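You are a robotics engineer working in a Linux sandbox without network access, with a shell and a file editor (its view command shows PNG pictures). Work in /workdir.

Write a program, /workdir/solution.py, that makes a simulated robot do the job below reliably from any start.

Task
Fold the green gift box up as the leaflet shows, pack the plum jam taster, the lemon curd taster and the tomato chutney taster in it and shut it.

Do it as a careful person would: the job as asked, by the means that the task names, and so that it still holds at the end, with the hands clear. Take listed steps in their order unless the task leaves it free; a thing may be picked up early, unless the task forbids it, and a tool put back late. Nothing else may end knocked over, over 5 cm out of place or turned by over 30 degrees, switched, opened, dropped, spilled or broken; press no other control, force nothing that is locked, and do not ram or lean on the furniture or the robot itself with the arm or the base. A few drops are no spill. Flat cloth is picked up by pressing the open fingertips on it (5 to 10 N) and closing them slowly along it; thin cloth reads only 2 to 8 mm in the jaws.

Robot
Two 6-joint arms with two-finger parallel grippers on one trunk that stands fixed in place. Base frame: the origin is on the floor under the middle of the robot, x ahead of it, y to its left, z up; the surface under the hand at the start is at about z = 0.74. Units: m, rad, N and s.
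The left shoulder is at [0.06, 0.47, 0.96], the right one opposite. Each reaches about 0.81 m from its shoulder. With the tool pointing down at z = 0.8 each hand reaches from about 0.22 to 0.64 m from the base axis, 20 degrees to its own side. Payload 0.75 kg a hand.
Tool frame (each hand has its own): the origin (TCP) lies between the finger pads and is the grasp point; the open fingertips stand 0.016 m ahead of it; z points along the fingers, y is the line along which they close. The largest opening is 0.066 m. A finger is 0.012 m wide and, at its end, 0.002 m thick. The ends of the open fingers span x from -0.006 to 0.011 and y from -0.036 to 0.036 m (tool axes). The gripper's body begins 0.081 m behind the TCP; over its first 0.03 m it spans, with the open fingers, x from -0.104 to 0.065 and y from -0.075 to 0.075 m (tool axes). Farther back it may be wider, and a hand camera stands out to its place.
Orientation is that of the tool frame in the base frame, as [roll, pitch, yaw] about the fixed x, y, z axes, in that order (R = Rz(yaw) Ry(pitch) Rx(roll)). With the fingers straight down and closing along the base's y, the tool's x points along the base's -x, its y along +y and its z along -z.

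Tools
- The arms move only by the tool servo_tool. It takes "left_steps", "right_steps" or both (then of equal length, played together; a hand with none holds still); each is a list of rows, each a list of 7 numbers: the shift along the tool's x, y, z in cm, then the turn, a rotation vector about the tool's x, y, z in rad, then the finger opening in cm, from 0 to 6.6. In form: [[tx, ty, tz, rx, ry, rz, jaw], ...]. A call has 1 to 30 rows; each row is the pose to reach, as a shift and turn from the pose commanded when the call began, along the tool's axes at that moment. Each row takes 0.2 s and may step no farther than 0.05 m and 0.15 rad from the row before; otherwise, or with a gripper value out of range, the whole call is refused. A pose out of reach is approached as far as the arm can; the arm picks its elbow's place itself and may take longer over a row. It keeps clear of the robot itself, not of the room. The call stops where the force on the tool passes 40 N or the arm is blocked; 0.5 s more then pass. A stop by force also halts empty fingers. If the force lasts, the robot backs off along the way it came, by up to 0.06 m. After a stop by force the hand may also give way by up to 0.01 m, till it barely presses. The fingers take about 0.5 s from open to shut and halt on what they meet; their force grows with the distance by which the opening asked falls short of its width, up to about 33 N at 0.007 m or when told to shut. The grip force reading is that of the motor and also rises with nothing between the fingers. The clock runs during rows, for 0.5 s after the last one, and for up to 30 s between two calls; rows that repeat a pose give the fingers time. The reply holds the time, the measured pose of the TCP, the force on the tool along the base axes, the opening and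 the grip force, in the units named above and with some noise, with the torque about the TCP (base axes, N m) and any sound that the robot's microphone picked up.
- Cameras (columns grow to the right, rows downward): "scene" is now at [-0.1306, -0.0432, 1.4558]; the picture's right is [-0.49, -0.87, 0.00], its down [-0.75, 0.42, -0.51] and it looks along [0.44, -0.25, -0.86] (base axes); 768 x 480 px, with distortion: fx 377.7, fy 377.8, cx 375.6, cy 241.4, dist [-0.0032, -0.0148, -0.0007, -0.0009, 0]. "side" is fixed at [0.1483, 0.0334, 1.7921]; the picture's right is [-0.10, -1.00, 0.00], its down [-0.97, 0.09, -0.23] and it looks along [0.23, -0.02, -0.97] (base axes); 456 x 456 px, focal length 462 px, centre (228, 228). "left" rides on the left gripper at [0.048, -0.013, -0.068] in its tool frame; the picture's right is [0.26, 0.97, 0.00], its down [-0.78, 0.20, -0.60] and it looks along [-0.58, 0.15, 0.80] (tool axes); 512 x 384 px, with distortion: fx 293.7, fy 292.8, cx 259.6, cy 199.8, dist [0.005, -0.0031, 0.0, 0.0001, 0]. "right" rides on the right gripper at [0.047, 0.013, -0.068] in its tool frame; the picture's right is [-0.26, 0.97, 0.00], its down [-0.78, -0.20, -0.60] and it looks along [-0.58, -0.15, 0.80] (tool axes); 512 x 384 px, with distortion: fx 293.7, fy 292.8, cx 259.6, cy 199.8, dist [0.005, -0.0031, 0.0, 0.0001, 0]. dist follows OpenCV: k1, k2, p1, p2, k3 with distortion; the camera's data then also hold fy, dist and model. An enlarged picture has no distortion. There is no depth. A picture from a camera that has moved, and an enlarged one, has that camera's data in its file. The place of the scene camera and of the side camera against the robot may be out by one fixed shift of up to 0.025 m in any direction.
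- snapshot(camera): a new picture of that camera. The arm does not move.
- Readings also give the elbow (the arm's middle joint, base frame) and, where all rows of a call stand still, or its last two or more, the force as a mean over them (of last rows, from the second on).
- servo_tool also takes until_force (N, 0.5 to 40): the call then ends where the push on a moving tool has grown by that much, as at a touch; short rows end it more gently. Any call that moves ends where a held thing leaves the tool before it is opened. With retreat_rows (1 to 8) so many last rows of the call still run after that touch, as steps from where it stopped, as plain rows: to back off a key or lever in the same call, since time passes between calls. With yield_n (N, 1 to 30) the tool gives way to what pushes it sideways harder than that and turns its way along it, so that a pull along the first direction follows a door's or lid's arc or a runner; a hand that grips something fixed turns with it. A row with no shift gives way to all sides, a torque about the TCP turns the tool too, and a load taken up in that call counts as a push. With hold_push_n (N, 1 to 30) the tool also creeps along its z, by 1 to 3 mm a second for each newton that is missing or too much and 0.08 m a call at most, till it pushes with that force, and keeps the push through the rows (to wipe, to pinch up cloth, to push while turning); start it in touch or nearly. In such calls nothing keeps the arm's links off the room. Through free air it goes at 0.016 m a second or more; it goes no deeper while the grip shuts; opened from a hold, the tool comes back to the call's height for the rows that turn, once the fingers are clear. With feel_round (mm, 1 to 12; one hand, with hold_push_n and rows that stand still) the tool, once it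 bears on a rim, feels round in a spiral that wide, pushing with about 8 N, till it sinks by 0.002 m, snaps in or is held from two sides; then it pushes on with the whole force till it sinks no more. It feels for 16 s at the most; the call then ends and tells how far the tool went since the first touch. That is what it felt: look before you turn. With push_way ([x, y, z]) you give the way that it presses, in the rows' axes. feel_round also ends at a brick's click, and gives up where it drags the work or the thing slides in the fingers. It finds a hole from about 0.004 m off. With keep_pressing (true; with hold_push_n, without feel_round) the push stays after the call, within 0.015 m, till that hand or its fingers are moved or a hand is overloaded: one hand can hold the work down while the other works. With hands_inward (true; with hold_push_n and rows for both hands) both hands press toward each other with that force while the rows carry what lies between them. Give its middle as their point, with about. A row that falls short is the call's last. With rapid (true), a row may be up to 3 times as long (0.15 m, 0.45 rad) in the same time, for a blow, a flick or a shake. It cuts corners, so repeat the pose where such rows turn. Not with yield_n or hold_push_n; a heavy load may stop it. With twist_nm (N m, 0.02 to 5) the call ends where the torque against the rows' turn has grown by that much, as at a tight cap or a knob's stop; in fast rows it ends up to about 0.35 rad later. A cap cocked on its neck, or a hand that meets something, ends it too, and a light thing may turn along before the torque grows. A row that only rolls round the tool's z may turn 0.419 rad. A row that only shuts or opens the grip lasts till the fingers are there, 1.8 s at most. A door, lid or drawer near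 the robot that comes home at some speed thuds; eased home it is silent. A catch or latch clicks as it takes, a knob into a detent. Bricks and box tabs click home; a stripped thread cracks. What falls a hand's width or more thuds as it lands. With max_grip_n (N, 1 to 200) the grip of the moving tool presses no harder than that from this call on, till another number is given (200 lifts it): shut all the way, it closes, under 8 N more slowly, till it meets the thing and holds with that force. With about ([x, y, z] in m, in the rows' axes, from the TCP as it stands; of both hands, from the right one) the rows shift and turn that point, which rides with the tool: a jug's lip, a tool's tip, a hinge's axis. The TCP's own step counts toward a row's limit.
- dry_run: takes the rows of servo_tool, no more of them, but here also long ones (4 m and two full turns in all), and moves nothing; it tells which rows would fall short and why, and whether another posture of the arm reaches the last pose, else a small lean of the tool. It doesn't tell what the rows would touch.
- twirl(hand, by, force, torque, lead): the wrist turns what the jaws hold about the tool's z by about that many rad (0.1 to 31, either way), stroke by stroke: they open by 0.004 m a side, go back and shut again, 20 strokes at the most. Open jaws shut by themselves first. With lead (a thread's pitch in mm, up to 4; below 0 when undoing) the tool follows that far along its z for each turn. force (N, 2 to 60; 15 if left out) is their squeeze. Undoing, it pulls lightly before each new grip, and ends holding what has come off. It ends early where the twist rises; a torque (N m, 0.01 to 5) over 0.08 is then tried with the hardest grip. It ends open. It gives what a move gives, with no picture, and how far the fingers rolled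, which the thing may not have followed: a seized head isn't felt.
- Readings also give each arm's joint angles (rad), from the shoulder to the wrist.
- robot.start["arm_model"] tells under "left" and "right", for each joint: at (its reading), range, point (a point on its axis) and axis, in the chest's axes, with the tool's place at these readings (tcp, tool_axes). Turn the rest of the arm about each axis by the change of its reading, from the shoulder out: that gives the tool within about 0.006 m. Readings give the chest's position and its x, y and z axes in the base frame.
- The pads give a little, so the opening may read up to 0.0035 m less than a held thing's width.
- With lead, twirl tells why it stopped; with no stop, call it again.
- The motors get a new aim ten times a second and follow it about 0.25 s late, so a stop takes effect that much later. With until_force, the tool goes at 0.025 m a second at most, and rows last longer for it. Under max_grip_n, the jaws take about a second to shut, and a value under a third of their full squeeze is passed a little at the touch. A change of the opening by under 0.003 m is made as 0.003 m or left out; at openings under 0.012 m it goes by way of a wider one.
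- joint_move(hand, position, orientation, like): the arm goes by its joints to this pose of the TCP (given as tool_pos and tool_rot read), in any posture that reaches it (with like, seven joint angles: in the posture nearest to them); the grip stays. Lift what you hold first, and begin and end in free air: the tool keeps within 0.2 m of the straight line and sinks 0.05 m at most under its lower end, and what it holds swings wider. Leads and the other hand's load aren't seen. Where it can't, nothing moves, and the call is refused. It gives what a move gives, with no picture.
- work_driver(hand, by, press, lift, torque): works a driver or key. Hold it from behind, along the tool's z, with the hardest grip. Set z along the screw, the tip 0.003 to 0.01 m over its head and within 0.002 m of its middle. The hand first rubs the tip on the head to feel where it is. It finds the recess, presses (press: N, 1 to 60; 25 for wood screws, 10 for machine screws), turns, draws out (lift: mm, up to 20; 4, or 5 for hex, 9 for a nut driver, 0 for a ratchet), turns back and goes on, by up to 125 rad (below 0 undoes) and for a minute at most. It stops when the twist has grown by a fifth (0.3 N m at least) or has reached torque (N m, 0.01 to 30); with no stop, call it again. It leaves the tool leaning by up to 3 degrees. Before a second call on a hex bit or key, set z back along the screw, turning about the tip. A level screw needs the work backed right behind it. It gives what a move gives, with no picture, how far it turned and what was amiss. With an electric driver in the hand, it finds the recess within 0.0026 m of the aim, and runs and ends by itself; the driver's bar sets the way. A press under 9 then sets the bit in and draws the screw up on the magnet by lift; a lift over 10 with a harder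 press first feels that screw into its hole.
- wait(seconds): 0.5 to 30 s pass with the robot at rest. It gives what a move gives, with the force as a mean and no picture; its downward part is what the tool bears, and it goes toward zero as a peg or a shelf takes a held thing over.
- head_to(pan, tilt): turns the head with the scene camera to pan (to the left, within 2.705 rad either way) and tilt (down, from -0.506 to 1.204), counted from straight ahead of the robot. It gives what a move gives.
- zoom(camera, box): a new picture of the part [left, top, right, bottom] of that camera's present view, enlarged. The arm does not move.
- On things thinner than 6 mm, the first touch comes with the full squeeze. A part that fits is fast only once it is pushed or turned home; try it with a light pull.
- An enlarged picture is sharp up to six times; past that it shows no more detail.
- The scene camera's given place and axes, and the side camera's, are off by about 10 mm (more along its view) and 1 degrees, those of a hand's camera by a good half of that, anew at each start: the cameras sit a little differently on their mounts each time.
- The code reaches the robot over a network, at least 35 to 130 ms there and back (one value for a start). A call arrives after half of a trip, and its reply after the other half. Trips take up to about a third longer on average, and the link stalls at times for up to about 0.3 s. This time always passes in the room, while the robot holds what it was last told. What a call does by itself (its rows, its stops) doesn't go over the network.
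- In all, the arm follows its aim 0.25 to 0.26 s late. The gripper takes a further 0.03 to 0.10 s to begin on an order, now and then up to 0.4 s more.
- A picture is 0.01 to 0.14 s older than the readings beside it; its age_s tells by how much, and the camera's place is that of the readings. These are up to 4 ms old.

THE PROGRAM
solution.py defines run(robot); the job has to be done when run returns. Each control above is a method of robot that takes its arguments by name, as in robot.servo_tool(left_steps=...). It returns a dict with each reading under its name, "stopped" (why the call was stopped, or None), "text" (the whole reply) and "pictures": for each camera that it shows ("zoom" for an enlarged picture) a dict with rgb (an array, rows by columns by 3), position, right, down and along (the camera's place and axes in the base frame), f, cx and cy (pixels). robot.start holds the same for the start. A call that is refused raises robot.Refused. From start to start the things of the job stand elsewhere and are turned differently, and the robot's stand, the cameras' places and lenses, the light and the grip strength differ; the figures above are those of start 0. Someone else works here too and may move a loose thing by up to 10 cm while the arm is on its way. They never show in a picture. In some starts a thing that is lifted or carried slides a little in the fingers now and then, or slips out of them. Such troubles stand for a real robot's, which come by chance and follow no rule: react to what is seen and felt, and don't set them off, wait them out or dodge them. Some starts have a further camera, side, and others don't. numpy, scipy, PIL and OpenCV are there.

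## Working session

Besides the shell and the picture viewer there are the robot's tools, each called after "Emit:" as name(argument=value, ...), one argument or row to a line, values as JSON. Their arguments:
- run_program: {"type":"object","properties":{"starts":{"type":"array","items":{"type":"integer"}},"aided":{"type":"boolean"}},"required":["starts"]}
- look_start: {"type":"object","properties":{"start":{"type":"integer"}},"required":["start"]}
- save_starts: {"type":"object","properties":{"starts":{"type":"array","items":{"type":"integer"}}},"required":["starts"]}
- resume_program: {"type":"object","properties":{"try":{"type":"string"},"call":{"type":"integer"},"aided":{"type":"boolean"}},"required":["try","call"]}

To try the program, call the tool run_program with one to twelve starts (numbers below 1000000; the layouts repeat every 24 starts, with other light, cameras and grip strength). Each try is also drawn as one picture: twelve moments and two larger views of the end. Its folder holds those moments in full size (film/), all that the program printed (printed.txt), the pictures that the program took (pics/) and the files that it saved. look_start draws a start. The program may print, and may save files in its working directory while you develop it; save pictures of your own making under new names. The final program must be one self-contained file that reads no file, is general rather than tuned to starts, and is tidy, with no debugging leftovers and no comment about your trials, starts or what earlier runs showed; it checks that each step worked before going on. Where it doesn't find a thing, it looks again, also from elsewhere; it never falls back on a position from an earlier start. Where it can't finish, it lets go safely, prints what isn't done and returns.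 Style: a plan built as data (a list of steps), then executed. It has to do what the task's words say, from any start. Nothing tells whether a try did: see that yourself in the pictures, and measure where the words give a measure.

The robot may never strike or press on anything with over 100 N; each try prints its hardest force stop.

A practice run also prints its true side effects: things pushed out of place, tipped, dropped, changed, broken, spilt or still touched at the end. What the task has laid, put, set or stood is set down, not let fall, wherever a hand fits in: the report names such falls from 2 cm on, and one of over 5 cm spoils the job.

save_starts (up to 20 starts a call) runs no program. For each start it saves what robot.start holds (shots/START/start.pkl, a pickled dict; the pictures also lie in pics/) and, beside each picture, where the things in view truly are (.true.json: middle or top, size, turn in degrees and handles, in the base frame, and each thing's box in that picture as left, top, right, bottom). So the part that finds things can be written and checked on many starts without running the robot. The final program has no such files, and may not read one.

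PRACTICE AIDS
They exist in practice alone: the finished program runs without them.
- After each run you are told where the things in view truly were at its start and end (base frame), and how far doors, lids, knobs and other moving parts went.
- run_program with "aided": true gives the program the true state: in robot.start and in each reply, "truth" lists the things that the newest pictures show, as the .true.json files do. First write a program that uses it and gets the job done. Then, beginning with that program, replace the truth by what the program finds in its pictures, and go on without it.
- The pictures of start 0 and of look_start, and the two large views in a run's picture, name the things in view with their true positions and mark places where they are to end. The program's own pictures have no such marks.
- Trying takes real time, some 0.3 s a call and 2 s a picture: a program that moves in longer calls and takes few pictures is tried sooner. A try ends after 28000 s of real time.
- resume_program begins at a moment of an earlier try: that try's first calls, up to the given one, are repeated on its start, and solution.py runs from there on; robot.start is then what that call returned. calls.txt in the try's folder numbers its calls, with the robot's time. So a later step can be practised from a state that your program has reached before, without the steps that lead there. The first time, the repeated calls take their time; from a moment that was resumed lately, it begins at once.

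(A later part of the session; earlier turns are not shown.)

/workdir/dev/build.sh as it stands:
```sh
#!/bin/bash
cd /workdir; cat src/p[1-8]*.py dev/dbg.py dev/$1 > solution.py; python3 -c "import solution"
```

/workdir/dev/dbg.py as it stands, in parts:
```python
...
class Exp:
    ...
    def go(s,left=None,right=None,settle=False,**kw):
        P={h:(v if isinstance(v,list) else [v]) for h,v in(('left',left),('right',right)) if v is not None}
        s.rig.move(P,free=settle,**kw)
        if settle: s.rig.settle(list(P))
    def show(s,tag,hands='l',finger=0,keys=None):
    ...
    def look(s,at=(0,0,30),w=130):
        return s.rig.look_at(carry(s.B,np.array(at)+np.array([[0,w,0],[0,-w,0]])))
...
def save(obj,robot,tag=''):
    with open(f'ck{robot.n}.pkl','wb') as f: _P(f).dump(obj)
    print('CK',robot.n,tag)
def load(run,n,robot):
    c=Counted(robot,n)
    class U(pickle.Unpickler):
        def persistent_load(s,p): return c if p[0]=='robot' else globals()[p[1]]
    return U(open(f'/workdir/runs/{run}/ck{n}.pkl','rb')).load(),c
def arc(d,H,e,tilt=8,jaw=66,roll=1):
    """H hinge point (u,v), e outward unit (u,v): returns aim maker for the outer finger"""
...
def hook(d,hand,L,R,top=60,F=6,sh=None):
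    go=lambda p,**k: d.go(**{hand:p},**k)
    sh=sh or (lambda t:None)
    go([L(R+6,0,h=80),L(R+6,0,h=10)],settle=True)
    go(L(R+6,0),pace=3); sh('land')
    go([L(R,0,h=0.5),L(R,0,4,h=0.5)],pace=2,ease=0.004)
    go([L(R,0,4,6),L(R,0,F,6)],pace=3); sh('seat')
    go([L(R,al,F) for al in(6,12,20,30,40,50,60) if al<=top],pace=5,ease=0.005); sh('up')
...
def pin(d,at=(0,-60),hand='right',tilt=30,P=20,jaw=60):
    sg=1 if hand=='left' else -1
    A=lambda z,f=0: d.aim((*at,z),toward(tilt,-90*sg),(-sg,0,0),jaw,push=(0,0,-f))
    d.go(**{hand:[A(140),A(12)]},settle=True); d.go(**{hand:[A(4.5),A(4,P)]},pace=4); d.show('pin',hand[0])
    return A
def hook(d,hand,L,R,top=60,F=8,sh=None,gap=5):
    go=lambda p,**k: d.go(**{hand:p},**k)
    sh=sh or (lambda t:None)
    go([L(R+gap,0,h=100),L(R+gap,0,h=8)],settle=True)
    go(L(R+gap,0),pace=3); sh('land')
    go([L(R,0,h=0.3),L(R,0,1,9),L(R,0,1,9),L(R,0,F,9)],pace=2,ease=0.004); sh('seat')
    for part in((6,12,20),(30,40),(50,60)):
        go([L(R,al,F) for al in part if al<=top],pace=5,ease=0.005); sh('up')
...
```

Emit:
resume_program(
  try="021_start0",
  call=47,
  aided=true,
)

```text
start 0: the program crashed; ended at 102 s after 8 calls; force stops 1, the hardest at 52 N; side effects: none; picture: runs/022_start0/film.png
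truly, at the start (base frame, m): green gift box middle [0.322, 0.047, 0.741], turned -105.0 degrees; plum jam taster middle [0.404, -0.336, 0.764], turned 13.0 degrees; green gift box inside top [0.326, 0.046, 0.743], turned -105.0 degrees; lemon curd taster middle [0.39, -0.274, 0.764], turned 13.0 degrees; tomato chutney taster middle [0.376, -0.213, 0.764], turned 13.0 degrees; green gift box back wall middle [0.408, 0.024, 0.741], turned to -0.0 degrees (shut 90.0, open 0.0); green gift box right back ear middle [0.377, -0.087, 0.741], turned to 0.0 degrees (shut 90.0, open 0.0); green gift box right outer wall middle [0.29, -0.075, 0.741], turned to -0.0 degrees (shut 90.0, open 0.0); taster tray middle [0.39, -0.274, 0.746], turned 13.0 degrees; green gift box right wall top middle [0.281, -0.11, 0.741], turned to 0.0 degrees (shut 90.0, open 0.0); green gift box front wall middle [0.236, 0.069, 0.741], turned to 0.0 degrees (shut 90.0, open 0.0); green gift box lid middle [0.493, 0.002, 0.741], turned to -0.0 degrees (shut 90.0, open 0.0); green gift box right front ear middle [0.208, -0.042, 0.741], turned to -0.0 degrees (shut 90.0, open 0.0); green gift box right lid wing middle [0.466, -0.1, 0.741], turned to 0.0 degrees (shut 90.0, open 0.0); green gift box right inner wall middle [0.272, -0.144, 0.741], turned to 0.0 degrees (shut 90.0, open 0.0); green gift box left back ear middle [0.436, 0.136, 0.741], turned to 0.0 degrees (shut 90.0, open 0.0)
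truly, at the end (base frame, m): green gift box middle [0.34, 0.21, 0.742], turned -90.0 degrees; plum jam taster middle [0.404, -0.336, 0.764], turned 13.0 degrees; green gift box inside top [0.344, 0.21, 0.743], turned -90.0 degrees; lemon curd taster middle [0.39, -0.274, 0.764], turned 13.0 degrees; tomato chutney taster middle [0.376, -0.213, 0.764], turned 13.0 degrees; green gift box left inner wall middle [0.342, 0.407, 0.742], turned to 0.4 degrees (shut 90.0, open 0.0); green gift box left wall top middle [0.342, 0.372, 0.742], turned to -0.4 degrees (shut 90.0, open 0.0); green gift box left outer wall middle [0.341, 0.336, 0.742], turned to 0.0 degrees (shut 90.0, open 0.0); green gift box left front ear middle [0.253, 0.326, 0.742], turned to 0.0 degrees (shut 90.0, open 0.0); green gift box left back ear middle [0.429, 0.325, 0.742], turned to 0.0 degrees (shut 90.0, open 0.0); green gift box left lid wing middle [0.518, 0.315, 0.742], turned to 0.0 degrees (shut 90.0, open 0.0); green gift box front wall middle [0.251, 0.211, 0.742], turned to 0.0 degrees (shut 90.0, open 0.0); green gift box back wall middle [0.429, 0.21, 0.742], turned to -0.0 degrees (shut 90.0, open 0.0); green gift box lid middle [0.517, 0.209, 0.742], turned to 0.0 degrees (shut 90.0, open 0.0); green gift box right outer wall middle [0.339, 0.084, 0.742], turned to 0.0 degrees (shut 90.0, open 0.0); green gift box right front ear middle [0.252, 0.096, 0.742], turned to 0.0 degrees (shut 90.0, open 0.0)
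truly, parts that move: green gift box back wall turns from 90 (shut) to 0 (open) degrees: -0 at the start, -0 to -0 on the way, -0 at the end; green gift box right back ear turns from 90 (shut) to 0 (open) degrees: 0 at the start, 0 to 0.1 on the way, 0.1 at the end; green gift box right outer wall turns from 90 (shut) to 0 (open) degrees: -0 at the start, -0 to -0 on the way, 0 at the end; green gift box right wall top turns from 90 (shut) to 0 (open) degrees: 0 at the start, 0 to 0.3 on the way, 0.3 at the end; green gift box front wall turns from 90 (shut) to 0 (open) degrees: 0 at the start, 0 to 0 on the way, 0 at the end; green gift box lid turns from 90 (shut) to 0 (open) degrees: -0 at the start, -0 to -0 on the way, 0 at the end; green gift box right front ear turns from 90 (shut) to 0 (open) degrees: -0 at the start, -0 to -0 on the way, 0 at the end; green gift box right lid wing turns from 90 (shut) to 0 (open) degrees: 0 at the start, 0 to 0 on the way, 0 at the end
press f1 [ -0.8 228.6  -0.2] f2 [ -0.9 163.2   3.4] w 65.5 0.0 [-6. -1. 34.] 
shut f1 [ -0.7 228.5   0. ] f2 [ -0.6 177.6   2.9] w 51.0 9.1 [-6.  6. 35.] 
roll40 f1 [ -8.9 185.9  10.2] f2 [ -8.6 177.5   4.7] w 10.0 0.0 [-1.  1.  3.] 
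Traceback (most recent call last):
  File "solution.py", line 796, in run
    pinch_hook(d,'left',(0,158.3),(0,1),70.5,roll=1,top=40)
    ~~~~~~~~~~^^^^^^^^^^^^^^^^^^^^^^^^^^^^^^^^^^^^^^^^^^^^^
  File "solution.py", line 792, in pinch_hook
    g([A(top,0,P,66)],max_grip_n=200); sh('open')
    ~^^^^^^^^^^^^^^^^^^^^^^^^^^^^^^^^
  File "solution.py", line 778, in <lambda>
    g=lambda p,**k: d.go(**{hand:p},**k)
                    ~~~~^^^^^^^^^^^^^^^^
  File "solution.py", line 661, in go
    s.rig.move(P,free=settle,**kw)
    ~~~~~~~~~~^^^^^^^^^^^^^^^^^^^^
  File "solution.py", line 560, in move
    raise Failed(f"a move was stopped: {self.reply['stopped']}")
<run_path>.Failed: a move was stopped: stopped in row 1 (left hand): the force on the tool passed its limit at 52 N (the readings are from after the stop); the commanded pose is now the measured one
```

```bash
cd /workdir && cat > dev/e14.py <<'E'
def run(robot):
    d,robot=load('021_start0',47,robot)
    pin(d,(25,-68),P=24,tilt=33,jaw=50); save(d,robot,'pinned')
    L=arc(d,(-56.5,25),(-1,0),tilt=6)
    sh=lambda t: d.show(t,'l',33)
    hook(d,'left',L,63.5,F=7,sh=sh)
    d.go(left=[L(63.5,55),L(72,40),L(72,20),L(72,0,h=6)],pace=10); sh('off')
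    P=lambda a: L(64,a,dz=-12) if a<70 else L(52,a)
    for rng in((30,45,60),(75,90),(105,120),(135,150),(165,),(175,),(165,),(150,),(135,),(120,),(105,90,75,60)):
        d.go(left=[P(a) for a in rng],pace=8); sh(str(rng[-1]))
    d.go(left=L(64,60,dz=90)); save(d,robot,'front'); d.look((0,0,30),240)
E
dev/build.sh e14.py
```

```text
(no output)
```

Emit:
resume_program(
  try="021_start0",
  call=47,
  aided=true,
)

```text
start 0: the program ran to its end; ended at 130 s after 28 calls; force stops 0; side effects: gift is still touched; picture: runs/023_start0/film.png
truly, at the start (base frame, m): green gift box middle [0.322, 0.047, 0.741], turned -105.0 degrees; plum jam taster middle [0.404, -0.336, 0.764], turned 13.0 degrees; green gift box inside top [0.326, 0.046, 0.743], turned -105.0 degrees; lemon curd taster middle [0.39, -0.274, 0.764], turned 13.0 degrees; tomato chutney taster middle [0.376, -0.213, 0.764], turned 13.0 degrees; green gift box back wall middle [0.408, 0.024, 0.741], turned to -0.0 degrees (shut 90.0, open 0.0); green gift box right back ear middle [0.377, -0.087, 0.741], turned to 0.0 degrees (shut 90.0, open 0.0); green gift box right outer wall middle [0.29, -0.075, 0.741], turned to -0.0 degrees (shut 90.0, open 0.0); taster tray middle [0.39, -0.274, 0.746], turned 13.0 degrees; green gift box right wall top middle [0.281, -0.11, 0.741], turned to 0.0 degrees (shut 90.0, open 0.0); green gift box front wall middle [0.236, 0.069, 0.741], turned to 0.0 degrees (shut 90.0, open 0.0); green gift box lid middle [0.493, 0.002, 0.741], turned to -0.0 degrees (shut 90.0, open 0.0); green gift box right front ear middle [0.208, -0.042, 0.741], turned to -0.0 degrees (shut 90.0, open 0.0); green gift box right lid wing middle [0.466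, -0.1, 0.741], turned to 0.0 degrees (shut 90.0, open 0.0); green gift box right inner wall middle [0.272, -0.144, 0.741], turned to 0.0 degrees (shut 90.0, open 0.0); green gift box left back ear middle [0.436, 0.136, 0.741], turned to 0.0 degrees (shut 90.0, open 0.0)
truly, at the end (base frame, m): green gift box middle [0.342, 0.213, 0.741], turned -92.0 degrees; plum jam taster middle [0.404, -0.336, 0.764], turned 13.0 degrees; green gift box inside top [0.346, 0.213, 0.743], turned -92.0 degrees; lemon curd taster middle [0.39, -0.274, 0.764], turned 13.0 degrees; tomato chutney taster middle [0.376, -0.213, 0.764], turned 13.0 degrees; green gift box right outer wall middle [0.338, 0.087, 0.742], turned to 0.0 degrees (shut 90.0, open 0.0); green gift box right back ear middle [0.426, 0.096, 0.742], turned to 0.1 degrees (shut 90.0, open 0.0); green gift box right wall top middle [0.337, 0.051, 0.742], turned to 0.3 degrees (shut 90.0, open 0.0); green gift box back wall middle [0.431, 0.211, 0.741], turned to 0.0 degrees (shut 90.0, open 0.0); green gift box right front ear middle [0.251, 0.1, 0.742], turned to 0.0 degrees (shut 90.0, open 0.0); green gift box right inner wall middle [0.336, 0.016, 0.742], turned to 0.0 degrees (shut 90.0, open 0.0); green gift box front wall middle [0.253, 0.215, 0.742], turned to 0.0 degrees (shut 90.0, open 0.0); green gift box right lid wing middle [0.515, 0.102, 0.742], turned to 0.0 degrees (shut 90.0, open 0.0); green gift box lid middle [0.518, 0.208, 0.741], turned to -0.0 degrees (shut 90.0, open 0.0); green gift box left front ear middle [0.257, 0.33, 0.742], turned to 0.0 degrees (shut 90.0, open 0.0); green gift box left back ear middle [0.433, 0.326, 0.742], turned to 0.0 degrees (shut 90.0, open 0.0)
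truly, parts that move: green gift box back wall turns from 90 (shut) to 0 (open) degrees: -0 at the start, -0 to -0 on the way, 0 at the end; green gift box right back ear turns from 90 (shut) to 0 (open) degrees: 0 at the start, 0 to 0.1 on the way, 0.1 at the end; green gift box right outer wall turns from 90 (shut) to 0 (open) degrees: -0 at the start, -0 to -0 on the way, 0 at the end; green gift box right wall top turns from 90 (shut) to 0 (open) degrees: 0 at the start, 0 to 0.3 on the way, 0.3 at the end; green gift box front wall turns from 90 (shut) to 0 (open) degrees: 0 at the start, 0 to 0 on the way, 0 at the end; green gift box lid turns from 90 (shut) to 0 (open) degrees: -0 at the start, -0 to -0 on the way, -0 at the end; green gift box right front ear turns from 90 (shut) to 0 (open) degrees: -0 at the start, -0 to -0 on the way, 0 at the end; green gift box right lid wing turns from 90 (shut) to 0 (open) degrees: 0 at the start, 0 to 0 on the way, 0 at the end
pin r goal[ 25 -68   4] at[ 24.3 -67.9   6.5] F[ 2  7 24] | box [ 0 -1  1] 0 0 
CK 52 pinned
land l goal[-125   25    0] at[-126.    26.7   10.1] F[-1  0  2] | box [ 0 -1  1] 0 0 
seat l goal[-120   25    0] at[-111.7   29.3   10.4] F[-2  2  2] | box [ 0 -1  1] 0 0 
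up l goal[-117   25   22] at[-103.7   24.2   37.7] F[ 0  0 -3] | box [ 0 -1  1] 0 0 
up l goal[-106   25   41] at[-96.6  26.   55.1] F[-1  0 -1] | box [ 0 -1  1] 0 0 
up l goal[-90  25  56] at[-85.5  26.9  69. ] F[ 0  0 -2] | box [ 0 -1  1] 0 0 
off l goal[-129   25    6] at[-129.5   23.5   21.3] F[1 0 1] | box [ 0 -1  1] 0 0 
60 l goal[-90  25  44] at[-90.1  23.1  61. ] F[ 0  0 -2] | box [ 0 -1  1] 0 0 
90 l goal[-58  25  53] at[-59.1  24.5  67.2] F[-2  3  1] | box [ 0 -1  1] 0 0 
120 l goal[-32  25  47] at[-32.1  23.5  61.1] F[-2  2  1] | box [ 0 -1  1] 0 0 
150 l goal[-12  25  29] at[-10.5  23.1  42.9] F[-3  1  1] | box [ 0 -1  1] 0 0 
165 l goal[-7 25 16] at[-5.8 24.  29.6] F[-3  1  1] | box [ 0 -1  1] 0 0 
175 l goal[-5 25  8] at[-5.2 23.6 21.1] F[-2  2  1] | box [ 0 -1  1] 0 0 
165 l goal[-7 25 16] at[-7.9 21.7 33.2] F[ 2 -2 -2] | box [ 0 -1  1] 0 0 
150 l goal[-12  25  29] at[-12.9  23.1  46. ] F[ 2 -1 -2] | box [ 0 -1  1] 0 0 
135 l goal[-21  25  39] at[-22.4  21.9  56. ] F[ 4 -3 -2] | box [ 0 -1  1] 0 0 
120 l goal[-32  25  47] at[-34.2  20.8  64.6] F[ 3 -1 -1] | box [ 0 -1  1] 0 0 
60 l goal[-90  25  44] at[-89.4  20.2  60.5] F[ 2 -3 -2] | box [ 0 -1  1] 0 0 
CK 74 front
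```

```bash
cd /workdir && ls && wc -l src/*.py dev/*.py && cat src/p1_base.py src/p4_rig.py
```

```text
dev
pics
runs
shots
solution.py
src
start0
  202 src/p1_base.py
  112 src/p2_vision.py
  133 src/p3_box.py
  138 src/p4_rig.py
   33 src/p5_find.py
  175 dev/dbg.py
   22 dev/e1.py
    7 dev/e10.py
   19 dev/e11.py
    8 dev/e12.py
    7 dev/e13.py
   11 dev/e14.py
   23 dev/e2.py
   22 dev/e3.py
   19 dev/e4.py
   19 dev/e5.py
   16 dev/e6.py
   14 dev/e7.py
   25 dev/e8.py
   24 dev/e9.py
   27 dev/kin0.py
   76 dev/lib0.py
   15 dev/mont.py
   11 dev/off.py
    9 dev/t1.py
   19 dev/t10.py
    6 dev/t11.py
   21 dev/t2.py
   19 dev/t3.py
   24 dev/t4.py
   30 dev/t5.py
   24 dev/t6.py
   19 dev/t7.py
   51 dev/t8.py
   12 dev/t9.py
   29 dev/util.py
   56 dev/vis0.py
 1477 total
import itertools

import cv2
import numpy as np
from scipy.ndimage import map_coordinates
from scipy.optimize import least_squares
from scipy.spatial.transform import Rotation

inv = np.linalg.inv
norm = np.linalg.norm
HANDS = ("left", "right")
TABLE = 740.0


class Failed(Exception):
    """A step could not be done."""


# ---------------------------------------------------------------- geometry (mm)

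def sind(a):
    return np.sin(np.radians(a))


def cosd(a):
    return np.cos(np.radians(a))


def unit(v):
    v = np.asarray(v, float)
    return v / norm(v)


def spin(vector):
    """Rotation matrix of a rotation vector."""
    return cv2.Rodrigues(np.asarray(vector, float))[0]


def rotvec(R):
    return Rotation.from_matrix(R).as_rotvec()


def pose(R=np.eye(3), p=(0, 0, 0)):
    T = np.eye(4)
    T[:3, :3], T[:3, 3] = R, p
    return T


def twist(x):
    return pose(spin(x[3:]), x[:3])


def flat_pose(x, y, yaw):
    """Pose on the table; yaw in degrees."""
    return pose(spin([0, 0, np.radians(yaw)]), (x, y, TABLE))


def yaw_of(T):
    return np.degrees(np.arctan2(T[1, 0], T[0, 0]))


def hinged(point, axis, degrees):
    """The motion that turns about a line."""
    R = spin(np.asarray(axis, float) * np.radians(degrees))
    return pose(R, point - R @ point)


def carry(T, points):
    return np.asarray(points, float) @ T[:3, :3].T + T[:3, 3]


def blend(A, B, t):
    return pose(A[:3, :3] @ spin(t * rotvec(A[:3, :3].T @ B[:3, :3])), (1 - t) * A[:3, 3] + t * B[:3, 3])


def apart(A, B):
    return norm(A[:3, 3] - B[:3, 3]), norm(rotvec(A[:3, :3].T @ B[:3, :3]))


def solve_robust(residual, start, prior, scale, rounds=3):
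    """Gauss-Newton with Cauchy weights; prior is the spread of each unknown about zero."""
    x = np.array(start, float)
    for _ in range(rounds):
        r = residual(x)
        J = np.array([(residual(x + e * prior * 1e-3) - r) / 1e-3 for e in np.eye(len(x))]).T
        w = 1 / (1 + (r / scale) ** 2) / scale ** 2
        H = J.T @ (J * w[:, None]) + np.eye(len(x))
        x -= prior * np.linalg.solve(H, J.T @ (w * r) + x / prior)
    return x, prior * np.sqrt(np.diag(inv(H)))


# ---------------------------------------------------------------- the arms

TIP = np.array([3.3, 0.0, 16.0])
JOINTS = [0, 1, 3, 4, 5, 6]
STIFFNESS = np.array([50.0, 265.0, 227.0, 20.0, 45.0, 10.0])


class Arm:
    """Kinematics of one arm, with its calibration and a model of its soft, sticky joints."""

    def __init__(self, name, start):
        model = start["arm_model"][name]
        chest = np.array(start["chest position"])
        self.name = name
        self.zero = np.array(model["at"])[JOINTS]
        self.limits = np.array(model["range"])[JOINTS]
        self.points = 1000 * (np.array(model["point"])[JOINTS] + chest)
        self.axes = np.array([unit(a) for a in np.array(model["axis"])[JOINTS]])
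        self.home = pose(spin(rotvec(np.array(model["tool_axes"]).T)), 1000 * (model["tcp"] + chest))
        self.offset = np.zeros(6)
        self.droop = np.zeros(6)
        self.mount = np.eye(4)
        self.learnt = np.zeros((2, 6))
        self.read(start)
        self.jaw = self.width
        self.resume()

    def chain(self, q):
        T, axes, points = np.eye(4), [], []
        for axis, point, angle in zip(self.axes, self.points, q - self.zero):
            axes.append(T[:3, :3] @ axis)
            points.append(T[:3, :3] @ point + T[:3, 3])
            R = spin(axis * angle)
            T = T @ pose(R, point - R @ point)
        return T @ self.home, np.array(axes), np.array(points)

    def weight(self, q):
        """Torque of the arm's own weight on each joint (N m)."""
        T, axes, p = self.chain(q)
        centres = np.array([p[0], 0.3 * p[1] + 0.7 * p[2], (p[2] + p[3]) / 2, (p[3] + p[4]) / 2,
                            (p[4] + p[5]) / 2, carry(T, (-14, 0, -100))])
        force = 9.81e-3 * np.array([0, 0.79, 0.32, 0.41, 0.115, 0.7])
        lever = np.cumsum((centres * force[:, None])[::-1], 0)[::-1] - p * np.cumsum(force[::-1])[::-1, None]
        return lever[:, 0] * axes[:, 1] - lever[:, 1] * axes[:, 0]

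    def inverse(self, T, q):
        """Joint angles near q that give the nominal pose T, or None."""
        q = np.array(q, float)
        for _ in range(60):
            F, axes, points = self.chain(q)
            error = np.r_[(T[:3, 3] - F[:3, 3]) / 300, rotvec(T[:3, :3] @ F[:3, :3].T)]
            if np.abs(error).max() < 2e-5:
                return q
            J = np.vstack([np.cross(axes, F[:3, 3] - points).T / 300, axes.T])
            step = np.linalg.solve(J.T @ J + 1e-5 * np.eye(6), J.T @ error)
            q += step * min(1, 0.3 / np.abs(step).max())
        return None

    def bend(self, q):
        return self.offset + self.droop * self.weight(q)

    def true_pose(self, q):
        return self.chain(q + self.bend(q))[0]

    def reach(self, T, near):
        """Joint readings at which the tool truly is at T, or None."""
        q = self.inverse(T, near + self.offset)
        if q is None:
            return None
        q = q - self.bend(q - self.offset)
        inside = np.all(q > self.limits[:, 0] + 0.04) and np.all(q < self.limits[:, 1] - 0.04)
        return q if inside else None

    def read(self, reply):
        key = self.name + "_"
        self.read_pose = pose(Rotation.from_euler("xyz", reply[key + "tool_rot"]).as_matrix(),
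                              1000 * np.array(reply[key + "tool_pos"]))
        self.q = np.array(reply[key + "joint angles"])[JOINTS]
        F, axes, points = self.chain(self.q)
        J = np.vstack([np.cross(axes, F[:3, 3] - points).T / 0.3, axes.T / 1e-3, np.eye(6) / 5e-4])
        error = np.r_[(self.read_pose[:3, 3] - F[:3, 3]) / 0.3,
                      rotvec(self.read_pose[:3, :3] @ F[:3, :3].T) / 1e-3, np.zeros(6)]
        self.q = self.q + np.linalg.lstsq(J, error, rcond=None)[0]
        self.pose = self.true_pose(self.q)
        self.width = 1000 * reply[key + "width"]
        self.force = np.array(reply.get(key + "mean force", reply[key + "force"]))

    def resume(self, commanded=None):
        """Take the present place as the one that is wanted."""
        self.commanded = self.read_pose if commanded is None else commanded
        self.want, self.goal = self.q.copy(), self.pose
        self.slip, self.push = np.zeros(6), np.zeros(3)
        self.aim = self.inverse(self.commanded, self.q)

    def lead(self, q, slip, push):
        """How far the joints' aims must lie beyond q to get there and to press with push (N)."""
        T, axes, points = self.chain(q)
        pressing = np.cross(axes, carry(T, TIP) - points) @ push / 1000
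        weight = self.weight(q)
        sag = -np.array([0, 2.7, 3.1, 8, 8, 0]) * 1e-3 * weight
        load = np.abs(weight - pressing)
        friction = 1e-3 * (np.array([4.5, 1.0, 1.0, 3.0, 2.0, 4.5]) + np.array([1.5, 1.6, 2.3, 3, 3, 0]) * load)
        learnt = self.learnt[0] * (1 - slip) / 2 + self.learnt[1] * (1 + slip) / 2
        return sag + friction * slip + learnt + pressing / STIFFNESS

    def learn(self, before):
        """Refine the friction model from a move through free air."""
        moved = (np.abs(self.slip) > 0.95) & ((self.q - before) * self.slip > -1e-3)
        for j in np.flatnonzero(moved):
            side = int(self.slip[j] > 0)
            self.learnt[side, j] = np.clip(self.learnt[side, j] + 0.7 * (self.want[j] - self.q[j]), -0.012, 0.012)


# ---------------------------------------------------------------- moving and looking

def hand_pose(tip, pointing, closing, finger=0.0):
    """Tool pose with the fingertips' middle at tip; with finger, the point that far along closing is at tip."""
    z = unit(pointing)
    y = unit(closing - z * np.dot(closing, z))
    R = np.c_[np.cross(y, z), y, z]
    return pose(R, tip - R @ (TIP + (0, finger, 0)))


def tip_of(T, finger=0.0):
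    return carry(T, TIP + (0, finger, 0))


class Rig:
    """The robot with calibrated arms; poses are true poses in the base frame."""

    def __init__(self, robot):
        self.robot = robot
        self.arms = {name: Arm(name, robot.start) for name in HANDS}
        self.scene = View(robot.start["pictures"]["scene"])
        self.scene_error = np.eye(4)
        self.reply = robot.start

    def note(self, reply):
        self.reply = reply
        for arm in self.arms.values():
            arm.read(reply)
        return reply

    def look(self, hand):
        arm = self.arms[hand]
        view = View(self.robot.snapshot(camera=hand)["pictures"][hand])
        view.q, view.width, view.read_pose = arm.q, arm.width, arm.read_pose
        view.pose = arm.pose @ arm.mount
        return view

    def look_around(self):
        self.scene = View(self.robot.snapshot(camera="scene")["pictures"]["scene"])
        self.scene.pose = self.scene.given @ self.scene_error
        return self.scene

    def look_at(self, points):
        """An enlarged picture of the scene camera that holds these points."""
        height, width = self.scene.rgb.shape[:2]
        pixels = self.scene.project(points)
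        low, high = pixels.min(0), pixels.max(0)
        half = max((high - low)[0] / width, (high - low)[1] / height, 1 / 6) * np.array([width, height]) / 2
        half = np.minimum(half, (width / 2, height / 2))
        middle = np.clip((low + high) / 2, half, (width, height) - half)
        box = [float(c) for c in (*(middle - half), *(middle + half))]
        view = View(self.robot.zoom(camera="scene", box=box)["pictures"]["zoom"])
        view.pose = view.given @ self.scene_error
        return view

    def turn_head(self, point):
        offset = np.asarray(point) - (-120, 0, 1460)
        self.note(self.robot.head_to(pan=float(np.arctan2(offset[1], offset[0])),
                                     tilt=float(min(1.2, np.arctan2(-offset[2], norm(offset[:2]))))))
        return self.look_around()

    def swing(self, hand, q):
        """Go to these joint angles by the joints."""
        arm = self.arms[hand]
        T = arm.chain(q)[0]
        self.note(self.robot.joint_move(
            hand=hand, position=list(T[:3, 3] / 1000), like=list(np.insert(q, 2, 0.0)),
            orientation=list(Rotation.from_matrix(T[:3, :3]).as_euler("xyz"))))
        arm.resume(None if self.reply["stopped"] else T)

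    def plan_rows(self, paths, pace):
        """Cut the hands' paths into rows of (pose, joint angles, opening, push)."""
        rows = {hand: [] for hand in paths}
        state = {hand: (self.arms[hand].goal, self.arms[hand].want, self.arms[hand].jaw, self.arms[hand].push)
                 for hand in paths}
        for index in range(max(map(len, paths.values()))):
            targets = {hand: path[min(index, len(path) - 1)] for hand, path in paths.items()}
            gaps = [(*apart(state[hand][0], targets[hand].pose), norm(targets[hand].push - state[hand][3]))
                    for hand in paths]
            count = int(np.ceil(max(max(d / pace, a / min(0.1, pace / 100), f / 6, 0.01) for d, a, f in gaps) - 1e-6))
            for hand, target in targets.items():
                T0, q, jaw0, push0 = state[hand]
                jaw1 = jaw0 if target.jaw is None else target.jaw
                for t in np.arange(1, count + 1) / count:
                    T = blend(T0, target.pose, t)
                    before, q = q, self.arms[hand].reach(T, q)
                    if q is None or np.abs(q - before).max() > 0.45:
                        raise Failed(f"the {hand} hand can't get to {np.round(tip_of(T))}")
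                    state[hand] = T, q, jaw0 + t * (jaw1 - jaw0), push0 + t * (target.push - push0)
                    rows[hand].append(state[hand])
        return rows

    def move(self, paths, pace=30.0, free=False, ease=0.001, **options):
        """Play the hands' paths (lists of Aim) together; pace is in mm a row."""
        rows = self.plan_rows(paths, pace)
        for first in range(0, len(next(iter(rows.values()))), 30):
            steps, before = {}, {}
            for hand in paths:
                arm = self.arms[hand]
                before[hand], origin, steps[hand + "_steps"] = arm.q, inv(arm.commanded), []
                for arm.goal, q, arm.jaw, arm.push in rows[hand][first:first + 30]:
                    arm.slip = np.clip(arm.slip + (q - arm.want) / ease, -1, 1)
                    arm.want, arm.aim = q, q + arm.lead(q, arm.slip, arm.push)
                    arm.commanded = arm.chain(arm.aim)[0]
                    step = origin @ arm.commanded
                    steps[hand + "_steps"].append([*(step[:3, 3] / 10), *rotvec(step[:3, :3]), arm.jaw / 10])
            self.note(self.robot.servo_tool(**steps, **options))
            if self.reply["stopped"]:
                for hand in paths:
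                    self.arms[hand].resume()
                raise Failed(f"a move was stopped: {self.reply['stopped']}")
            for hand in paths if free else ():
                self.arms[hand].learn(before[hand])

    def miss(self, hand):
        arm = self.arms[hand]
        return tip_of(arm.pose) - tip_of(arm.goal)

    def settle(self, hands, tolerance=1.0, tries=3):
        """Correct free hands till they are where they were sent."""
        for _ in range(tries):
            off = [hand for hand in hands if norm(self.miss(hand)) > tolerance]
            if not off:
                return
            for hand in off:
                arm = self.arms[hand]
                error = arm.want - arm.q
                arm.slip = np.where(np.abs(error) > 0.001, np.sign(error), 0.8 * arm.slip)
            self.move({hand: [Aim(self.arms[hand].goal)] for hand in off}, free=True)


class Aim:
    """A pose to reach, with the opening (mm) and the force to press with (N, base axes)."""

    def __init__(self, pose, jaw=None, push=(0, 0, 0)):
        self.pose, self.jaw, self.push = pose, jaw, np.array(push, float)
```

```bash
cd /workdir && cat src/p2_vision.py src/p3_box.py
```

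```text
# ---------------------------------------------------------------- pictures

class View:
    """A picture with its camera; given is the camera's pose as the robot tells it."""

    def __init__(self, picture):
        self.rgb = picture["rgb"]
        axes = np.c_[picture["right"], picture["down"], picture["along"]]
        self.given = pose(spin(rotvec(axes)), 1000 * np.array(picture["position"]))
        self.pose = self.given
        self.focal = np.array([picture["f"], picture.get("fy", picture["f"])])
        self.centre = np.array([picture["cx"], picture["cy"]])
        self.dist = picture.get("dist")
        smooth = cv2.GaussianBlur(self.rgb.astype(np.float32), (0, 0), 0.8)
        self.smooth = smooth
        self.green = (smooth[..., 1] - smooth[..., 0]) / (smooth.sum(-1) + 40)
        self.bright = smooth.max(-1)

    def pixels(self, points):
        """Where points, given in the camera's axes, show."""
        xy = points[..., :2] / np.maximum(points[..., 2:], 1.0)
        if self.dist is not None:
            k1, k2, p1, p2, _ = self.dist
            x, y = xy[..., 0], xy[..., 1]
            r2 = np.minimum(x * x + y * y, 2)
            gain = 1 + k1 * r2 + k2 * r2 * r2
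            xy = np.stack([x * gain + 2 * p1 * x * y + p2 * (r2 + 2 * x * x),
                           y * gain + p1 * (r2 + 2 * y * y) + 2 * p2 * x * y], -1)
        return self.centre + self.focal * xy

    def project(self, points):
        return self.pixels(carry(inv(self.pose), points))

    def on_level(self, pixels, z):
        """The points at height z that show at these pixels."""
        xy = (np.asarray(pixels, float) - self.centre) / self.focal
        for _ in range(3):
            xy = xy + (pixels - self.pixels(np.insert(xy, 2, 1, -1))) / self.focal
        rays = np.insert(xy, 2, 1, -1) @ self.pose[:3, :3].T
        return self.pose[:3, 3] + rays * (z - self.pose[2, 3]) / rays[..., 2:]

    def normals(self, points, along, outward):
        """Pixels of edge points (camera axes) and the edges' outward normals in the picture."""
        at = self.pixels(points)
        tangent = self.pixels(points + 0.1 * along) - at
        normal = np.c_[tangent[:, 1], -tangent[:, 0]] / (norm(tangent, axis=1)[:, None] + 1e-9)
        side = np.sum(normal * (self.pixels(points + 0.1 * outward) - at), 1)
        return at, normal * np.where(side < 0, -1, 1)[:, None]


def find_edges(channel, at, normal, reach, rate):
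    """Search along each normal for the step that rate() likes best; gives its pixel and its score."""
    steps = np.arange(-reach - 3, reach + 3.1, 0.5)
    line = at[:, None] + steps[None, :, None] * normal[:, None]
    profile = map_coordinates(channel, [line[..., 1], line[..., 0]], order=1, cval=np.nan)
    inside, outside = profile[:, :-12], profile[:, 12:]
    score = np.nan_to_num(rate(inside, outside, profile[:, 8:-4] - profile[:, 4:-8]))
    score = score * np.exp(-0.5 * (steps[6:-6] / reach) ** 2)
    rows, best = np.arange(len(at)), score.argmax(1)
    window = profile[rows[:, None], best[:, None] + np.arange(13)]
    share = (window - window[:, -1:]) / (window[:, :1] - window[:, -1:] + 1e-9)
    shift = np.nan_to_num(steps[best] - 0.25 + 0.5 * np.clip(share, 0, 1).sum(1))
    return at + shift[:, None] * normal, score[rows, best]


def card_to_wood(inside, outside, step):
    return -step / 0.02 * ((inside > 0.03) & (outside < -0.045))


def finger_to_light(inside, outside, step):
    return step / (inside + outside + 10) / 0.08 * ((inside < 60) & (outside > 1.5 * inside + 15))


def finger_edges(width):
    """Points on the fingertips' outline as a hand's camera sees it, with directions along and outward."""
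    points, along, outward = [], [], []
    for side in (1, -1):
        outer = np.array([8.15, side * (width / 2 + 2.15), 16])
        inner = np.array([8.15, side * width / 2, 16])
        back = np.array([-1.6, side * width / 2, 16])
        for a, b, out, n in ((outer, outer + 34 * np.array([0.21, side * 0.42, -1]), (1, 0, 0.3), 14),
                             (inner, back, (0, -side, 0.3), 8),
                             (back, back + 34 * np.array([-0.35, side * 0.09, -1]), (-1, -side, 0), 14)):
            for t in np.linspace(0.12, 0.88, n):
                points.append(a + t * (b - a))
                along.append(unit(b - a))
                outward.append(out)
    return np.array(points), np.array(along), np.array(outward, float)


def fit_mount(views):
    """The true pose of a hand's camera in its tool frame, from the outline of its own fingers."""
    nominal = inv(inv(views[0].read_pose) @ views[0].given)
    models = [finger_edges(view.width) for view in views]
    prior, x = np.array([3.5, 3.5, 7, 0.007, 0.007, 0.007]), np.zeros(6)
    for reach in (45, 30, 20, 10, 6, 4, 3):
        M, seen = twist(x) @ nominal, []
        for view, (points, along, outward) in zip(views, models):
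            at, normal = view.normals(carry(M, points), along @ M[:3, :3].T, outward @ M[:3, :3].T)
            found, score = find_edges(view.bright, at, normal, reach, finger_to_light)
            seen.append((view, points[score > 1], found[score > 1], normal[score > 1]))

        def residual(x):
            M = twist(x) @ nominal
            return np.concatenate([np.sum((v.pixels(carry(M, p)) - f) * n, 1) for v, p, f, n in seen])

        x, _ = solve_robust(residual, x, prior, max(0.7, reach / 4), 2)
    if np.sum(np.abs(residual(x)) < 0.7) < 30 * len(views):
        raise Failed("the fingers do not show clearly in the hand's camera")
    return inv(twist(x) @ nominal)


# ---------------------------------------------------------------- the box

CARD = 3.0
LEFT, RIGHT = 1, -1


class Panel:
    """A piece of the blank, in the flat blank's frame: u toward the lid, v to the left, z up."""

    def __init__(self, parent, point, axis, outline):
        self.parent, self.axis = parent, np.array(axis, float)
        self.point = np.array([*point, CARD / 2])
        outline = np.array(outline, float)
        after = np.roll(outline, -1, 0)
        area = np.sum(outline[:, 0] * after[:, 1] - outline[:, 1] * after[:, 0])
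        self.outline = outline if area > 0 else outline[::-1]


def both_sides(half):
    return half + [(u, -v) for u, v in half[::-1]]


def make_panels():
    panels = {
        "floor": Panel(None, (0, 0), (0, 0, 0), both_sides([(-56.5, 93.2), (56.5, 93.2)])),
        "front": Panel("floor", (-56.5, 0), (0, 1, 0), both_sides(
            [(-110.7, 2.5), (-113.5, 7.2), (-120.5, 10), (-120.5, 90), (-56.5, 90)])),
        "back": Panel("floor", (56.5, 0), (0, -1, 0), both_sides([(56.5, 90), (121.6, 90)])),
        "lid": Panel("back", (121.6, 0), (0, -1, 0), both_sides([(121.6, 82.2), (230.7, 82.2)])),
        "flap": Panel("lid", (230.7, 0), (0, -1, 0), both_sides(
            [(230.7, 77), (267.7, 77), (276, 75.3), (283.3, 70.6), (288, 63.4), (289.7, 55)])),
    }
    for side, name in ((LEFT, "left "), (RIGHT, "right ")):
        def add(key, parent, v, outline):
            panels[name + key] = Panel(parent, (0, side * v), (side, 0, 0), [(a, side * b) for a, b in outline])

        add("front ear", "front", 90, [(-118.5, 90), (-116.5, 117), (-102, 141.5), (-63.5, 141.5), (-60, 138), (-60, 90)])
        add("back ear", "back", 90, [(119.5, 90), (117.5, 117), (103, 141.5), (63.5, 141.5), (60, 138), (60, 90)])
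        add("outer", "floor", 93.2, [(-57.5, 93.2), (-57.5, 158.3), (57.5, 158.3), (57.5, 93.2)])
        add("top", name + "outer", 158.3, [(-53.5, 158.3), (-53.5, 165.1), (53.5, 165.1), (53.5, 158.3)])
        add("inner", name + "top", 165.1, [(-53.5, 165.1), (-51.3, 226.7), (51.3, 226.7), (53.5, 165.1)])
        add("wing", "lid", 82.2, [(124, 82.2), (125, 90), (129, 100), (136, 110), (146, 120), (159, 130),
                                  (170, 137.5), (204.5, 137.5), (224.5, 82.2)])
    return panels


PANELS = make_panels()


def within(outline, points):
    """Which points lie in a polygon."""
    a, b = outline, np.roll(outline, -1, 0)
    u, v = points[:, :1], points[:, 1:2]
    crossed = ((a[:, 1] > v) != (b[:, 1] > v)) & (
        u < a[:, 0] + (v - a[:, 1]) * (b[:, 0] - a[:, 0]) / (b[:, 1] - a[:, 1] + 1e-12))
    return crossed.sum(1) % 2 == 1


def rim_points(panel, step=4.0):
    """Points round a panel with the rim's direction and outward normal."""
    points, along = [], []
    for a, b in zip(panel.outline, np.roll(panel.outline, -1, 0)):
        count = int(round(norm(b - a) / step))
        for t in (np.arange(count) + 0.5) / max(count, 1):
            points.append([*(a + t * (b - a)), CARD])
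            along.append([*unit(b - a), 0])
    along = np.array(along)
    return np.array(points), along, np.cross(along, (0, 0, 1))


def blank_rim():
    """The part of the flat blank's rim that has bare table beside it."""
    points, along, outward = (np.vstack(part) for part in zip(*map(rim_points, PANELS.values())))
    covered = np.any([within(panel.outline, points + d * outward) for panel in PANELS.values() for d in (1, 4, 8)], 0)
    tabs = (np.abs(points[:, 1]) > 226) & (np.abs(np.abs(points[:, 0]) - 29) < 14)
    keep = ~covered & ~tabs
    return points[keep], along[keep], outward[keep]


BLANK_RIM = blank_rim()


def fit_blank(view, T, reaches=(40, 30, 20, 12, 8, 5, 3, 3)):
    """Refine T, the flat blank's pose in the camera's axes; also gives the rim points that were found."""
    points, along, outward = BLANK_RIM
    depth = norm(T[:3, 3])
    x, prior = np.zeros(6), np.array([15, 15, 15, 0.04, 0.04, 0.04])
    for reach in reaches:
        M = twist(x) @ T
        in_camera = carry(M, points)
        at, normal = view.normals(in_camera, along @ M[:3, :3].T, outward @ M[:3, :3].T)
        found, score = find_edges(view.green, at, normal, reach, card_to_wood)
        good = (score > 1) & (in_camera[:, 2] > 0.1 * depth)
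        seen = points[good], found[good], normal[good]

        def residual(x):
            return np.sum((view.pixels(carry(twist(x) @ T, seen[0])) - seen[1]) * seen[2], 1)

        x, _ = solve_robust(residual, x, prior, max(0.7, reach / 3))
    close = np.abs(residual(x)) < 1.2
    return twist(x) @ T, tuple(part[close] for part in seen)


def calibrate(arms, views, guess):
    """Fit the arms' joint errors and the blank's place to the hands' pictures of the flat blank."""
    spread = np.r_[[0.015] * 6, 1e-6, 0.0007, 0.002, 0.006, 0.006, 0.01]
    prior = np.r_[8, 8, 1.0, 0.02, np.tile(spread, len(arms))]
    for arm in arms:
        for view in views[arm.name]:
            view.load = arm.weight(view.q)

    def unpack(x):
        return guess @ twist([x[0], x[1], x[2], 0, 0, x[3]]), x[4:].reshape(-1, 2, 6)

    def residual(x):
        blank, errors = unpack(x)
        parts = []
        for arm, (offset, droop) in zip(arms, errors):
            for view in views[arm.name]:
                camera = arm.chain(view.q + offset + droop * view.load)[0] @ arm.mount
                points, found, normal = view.rim
                parts.append(np.sum((view.pixels(carry(inv(camera) @ blank, points)) - found) * normal, 1) / 6)
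        return np.concatenate(parts)

    x = np.zeros(len(prior))
    for scale in (3, 1, 0.5):
        x, _ = solve_robust(residual, x, prior, scale)
    blank, errors = unpack(x)
    for arm, (offset, droop) in zip(arms, errors):
        arm.offset, arm.droop = offset, droop
    return blank, 6 * np.median(np.abs(residual(x)))
```

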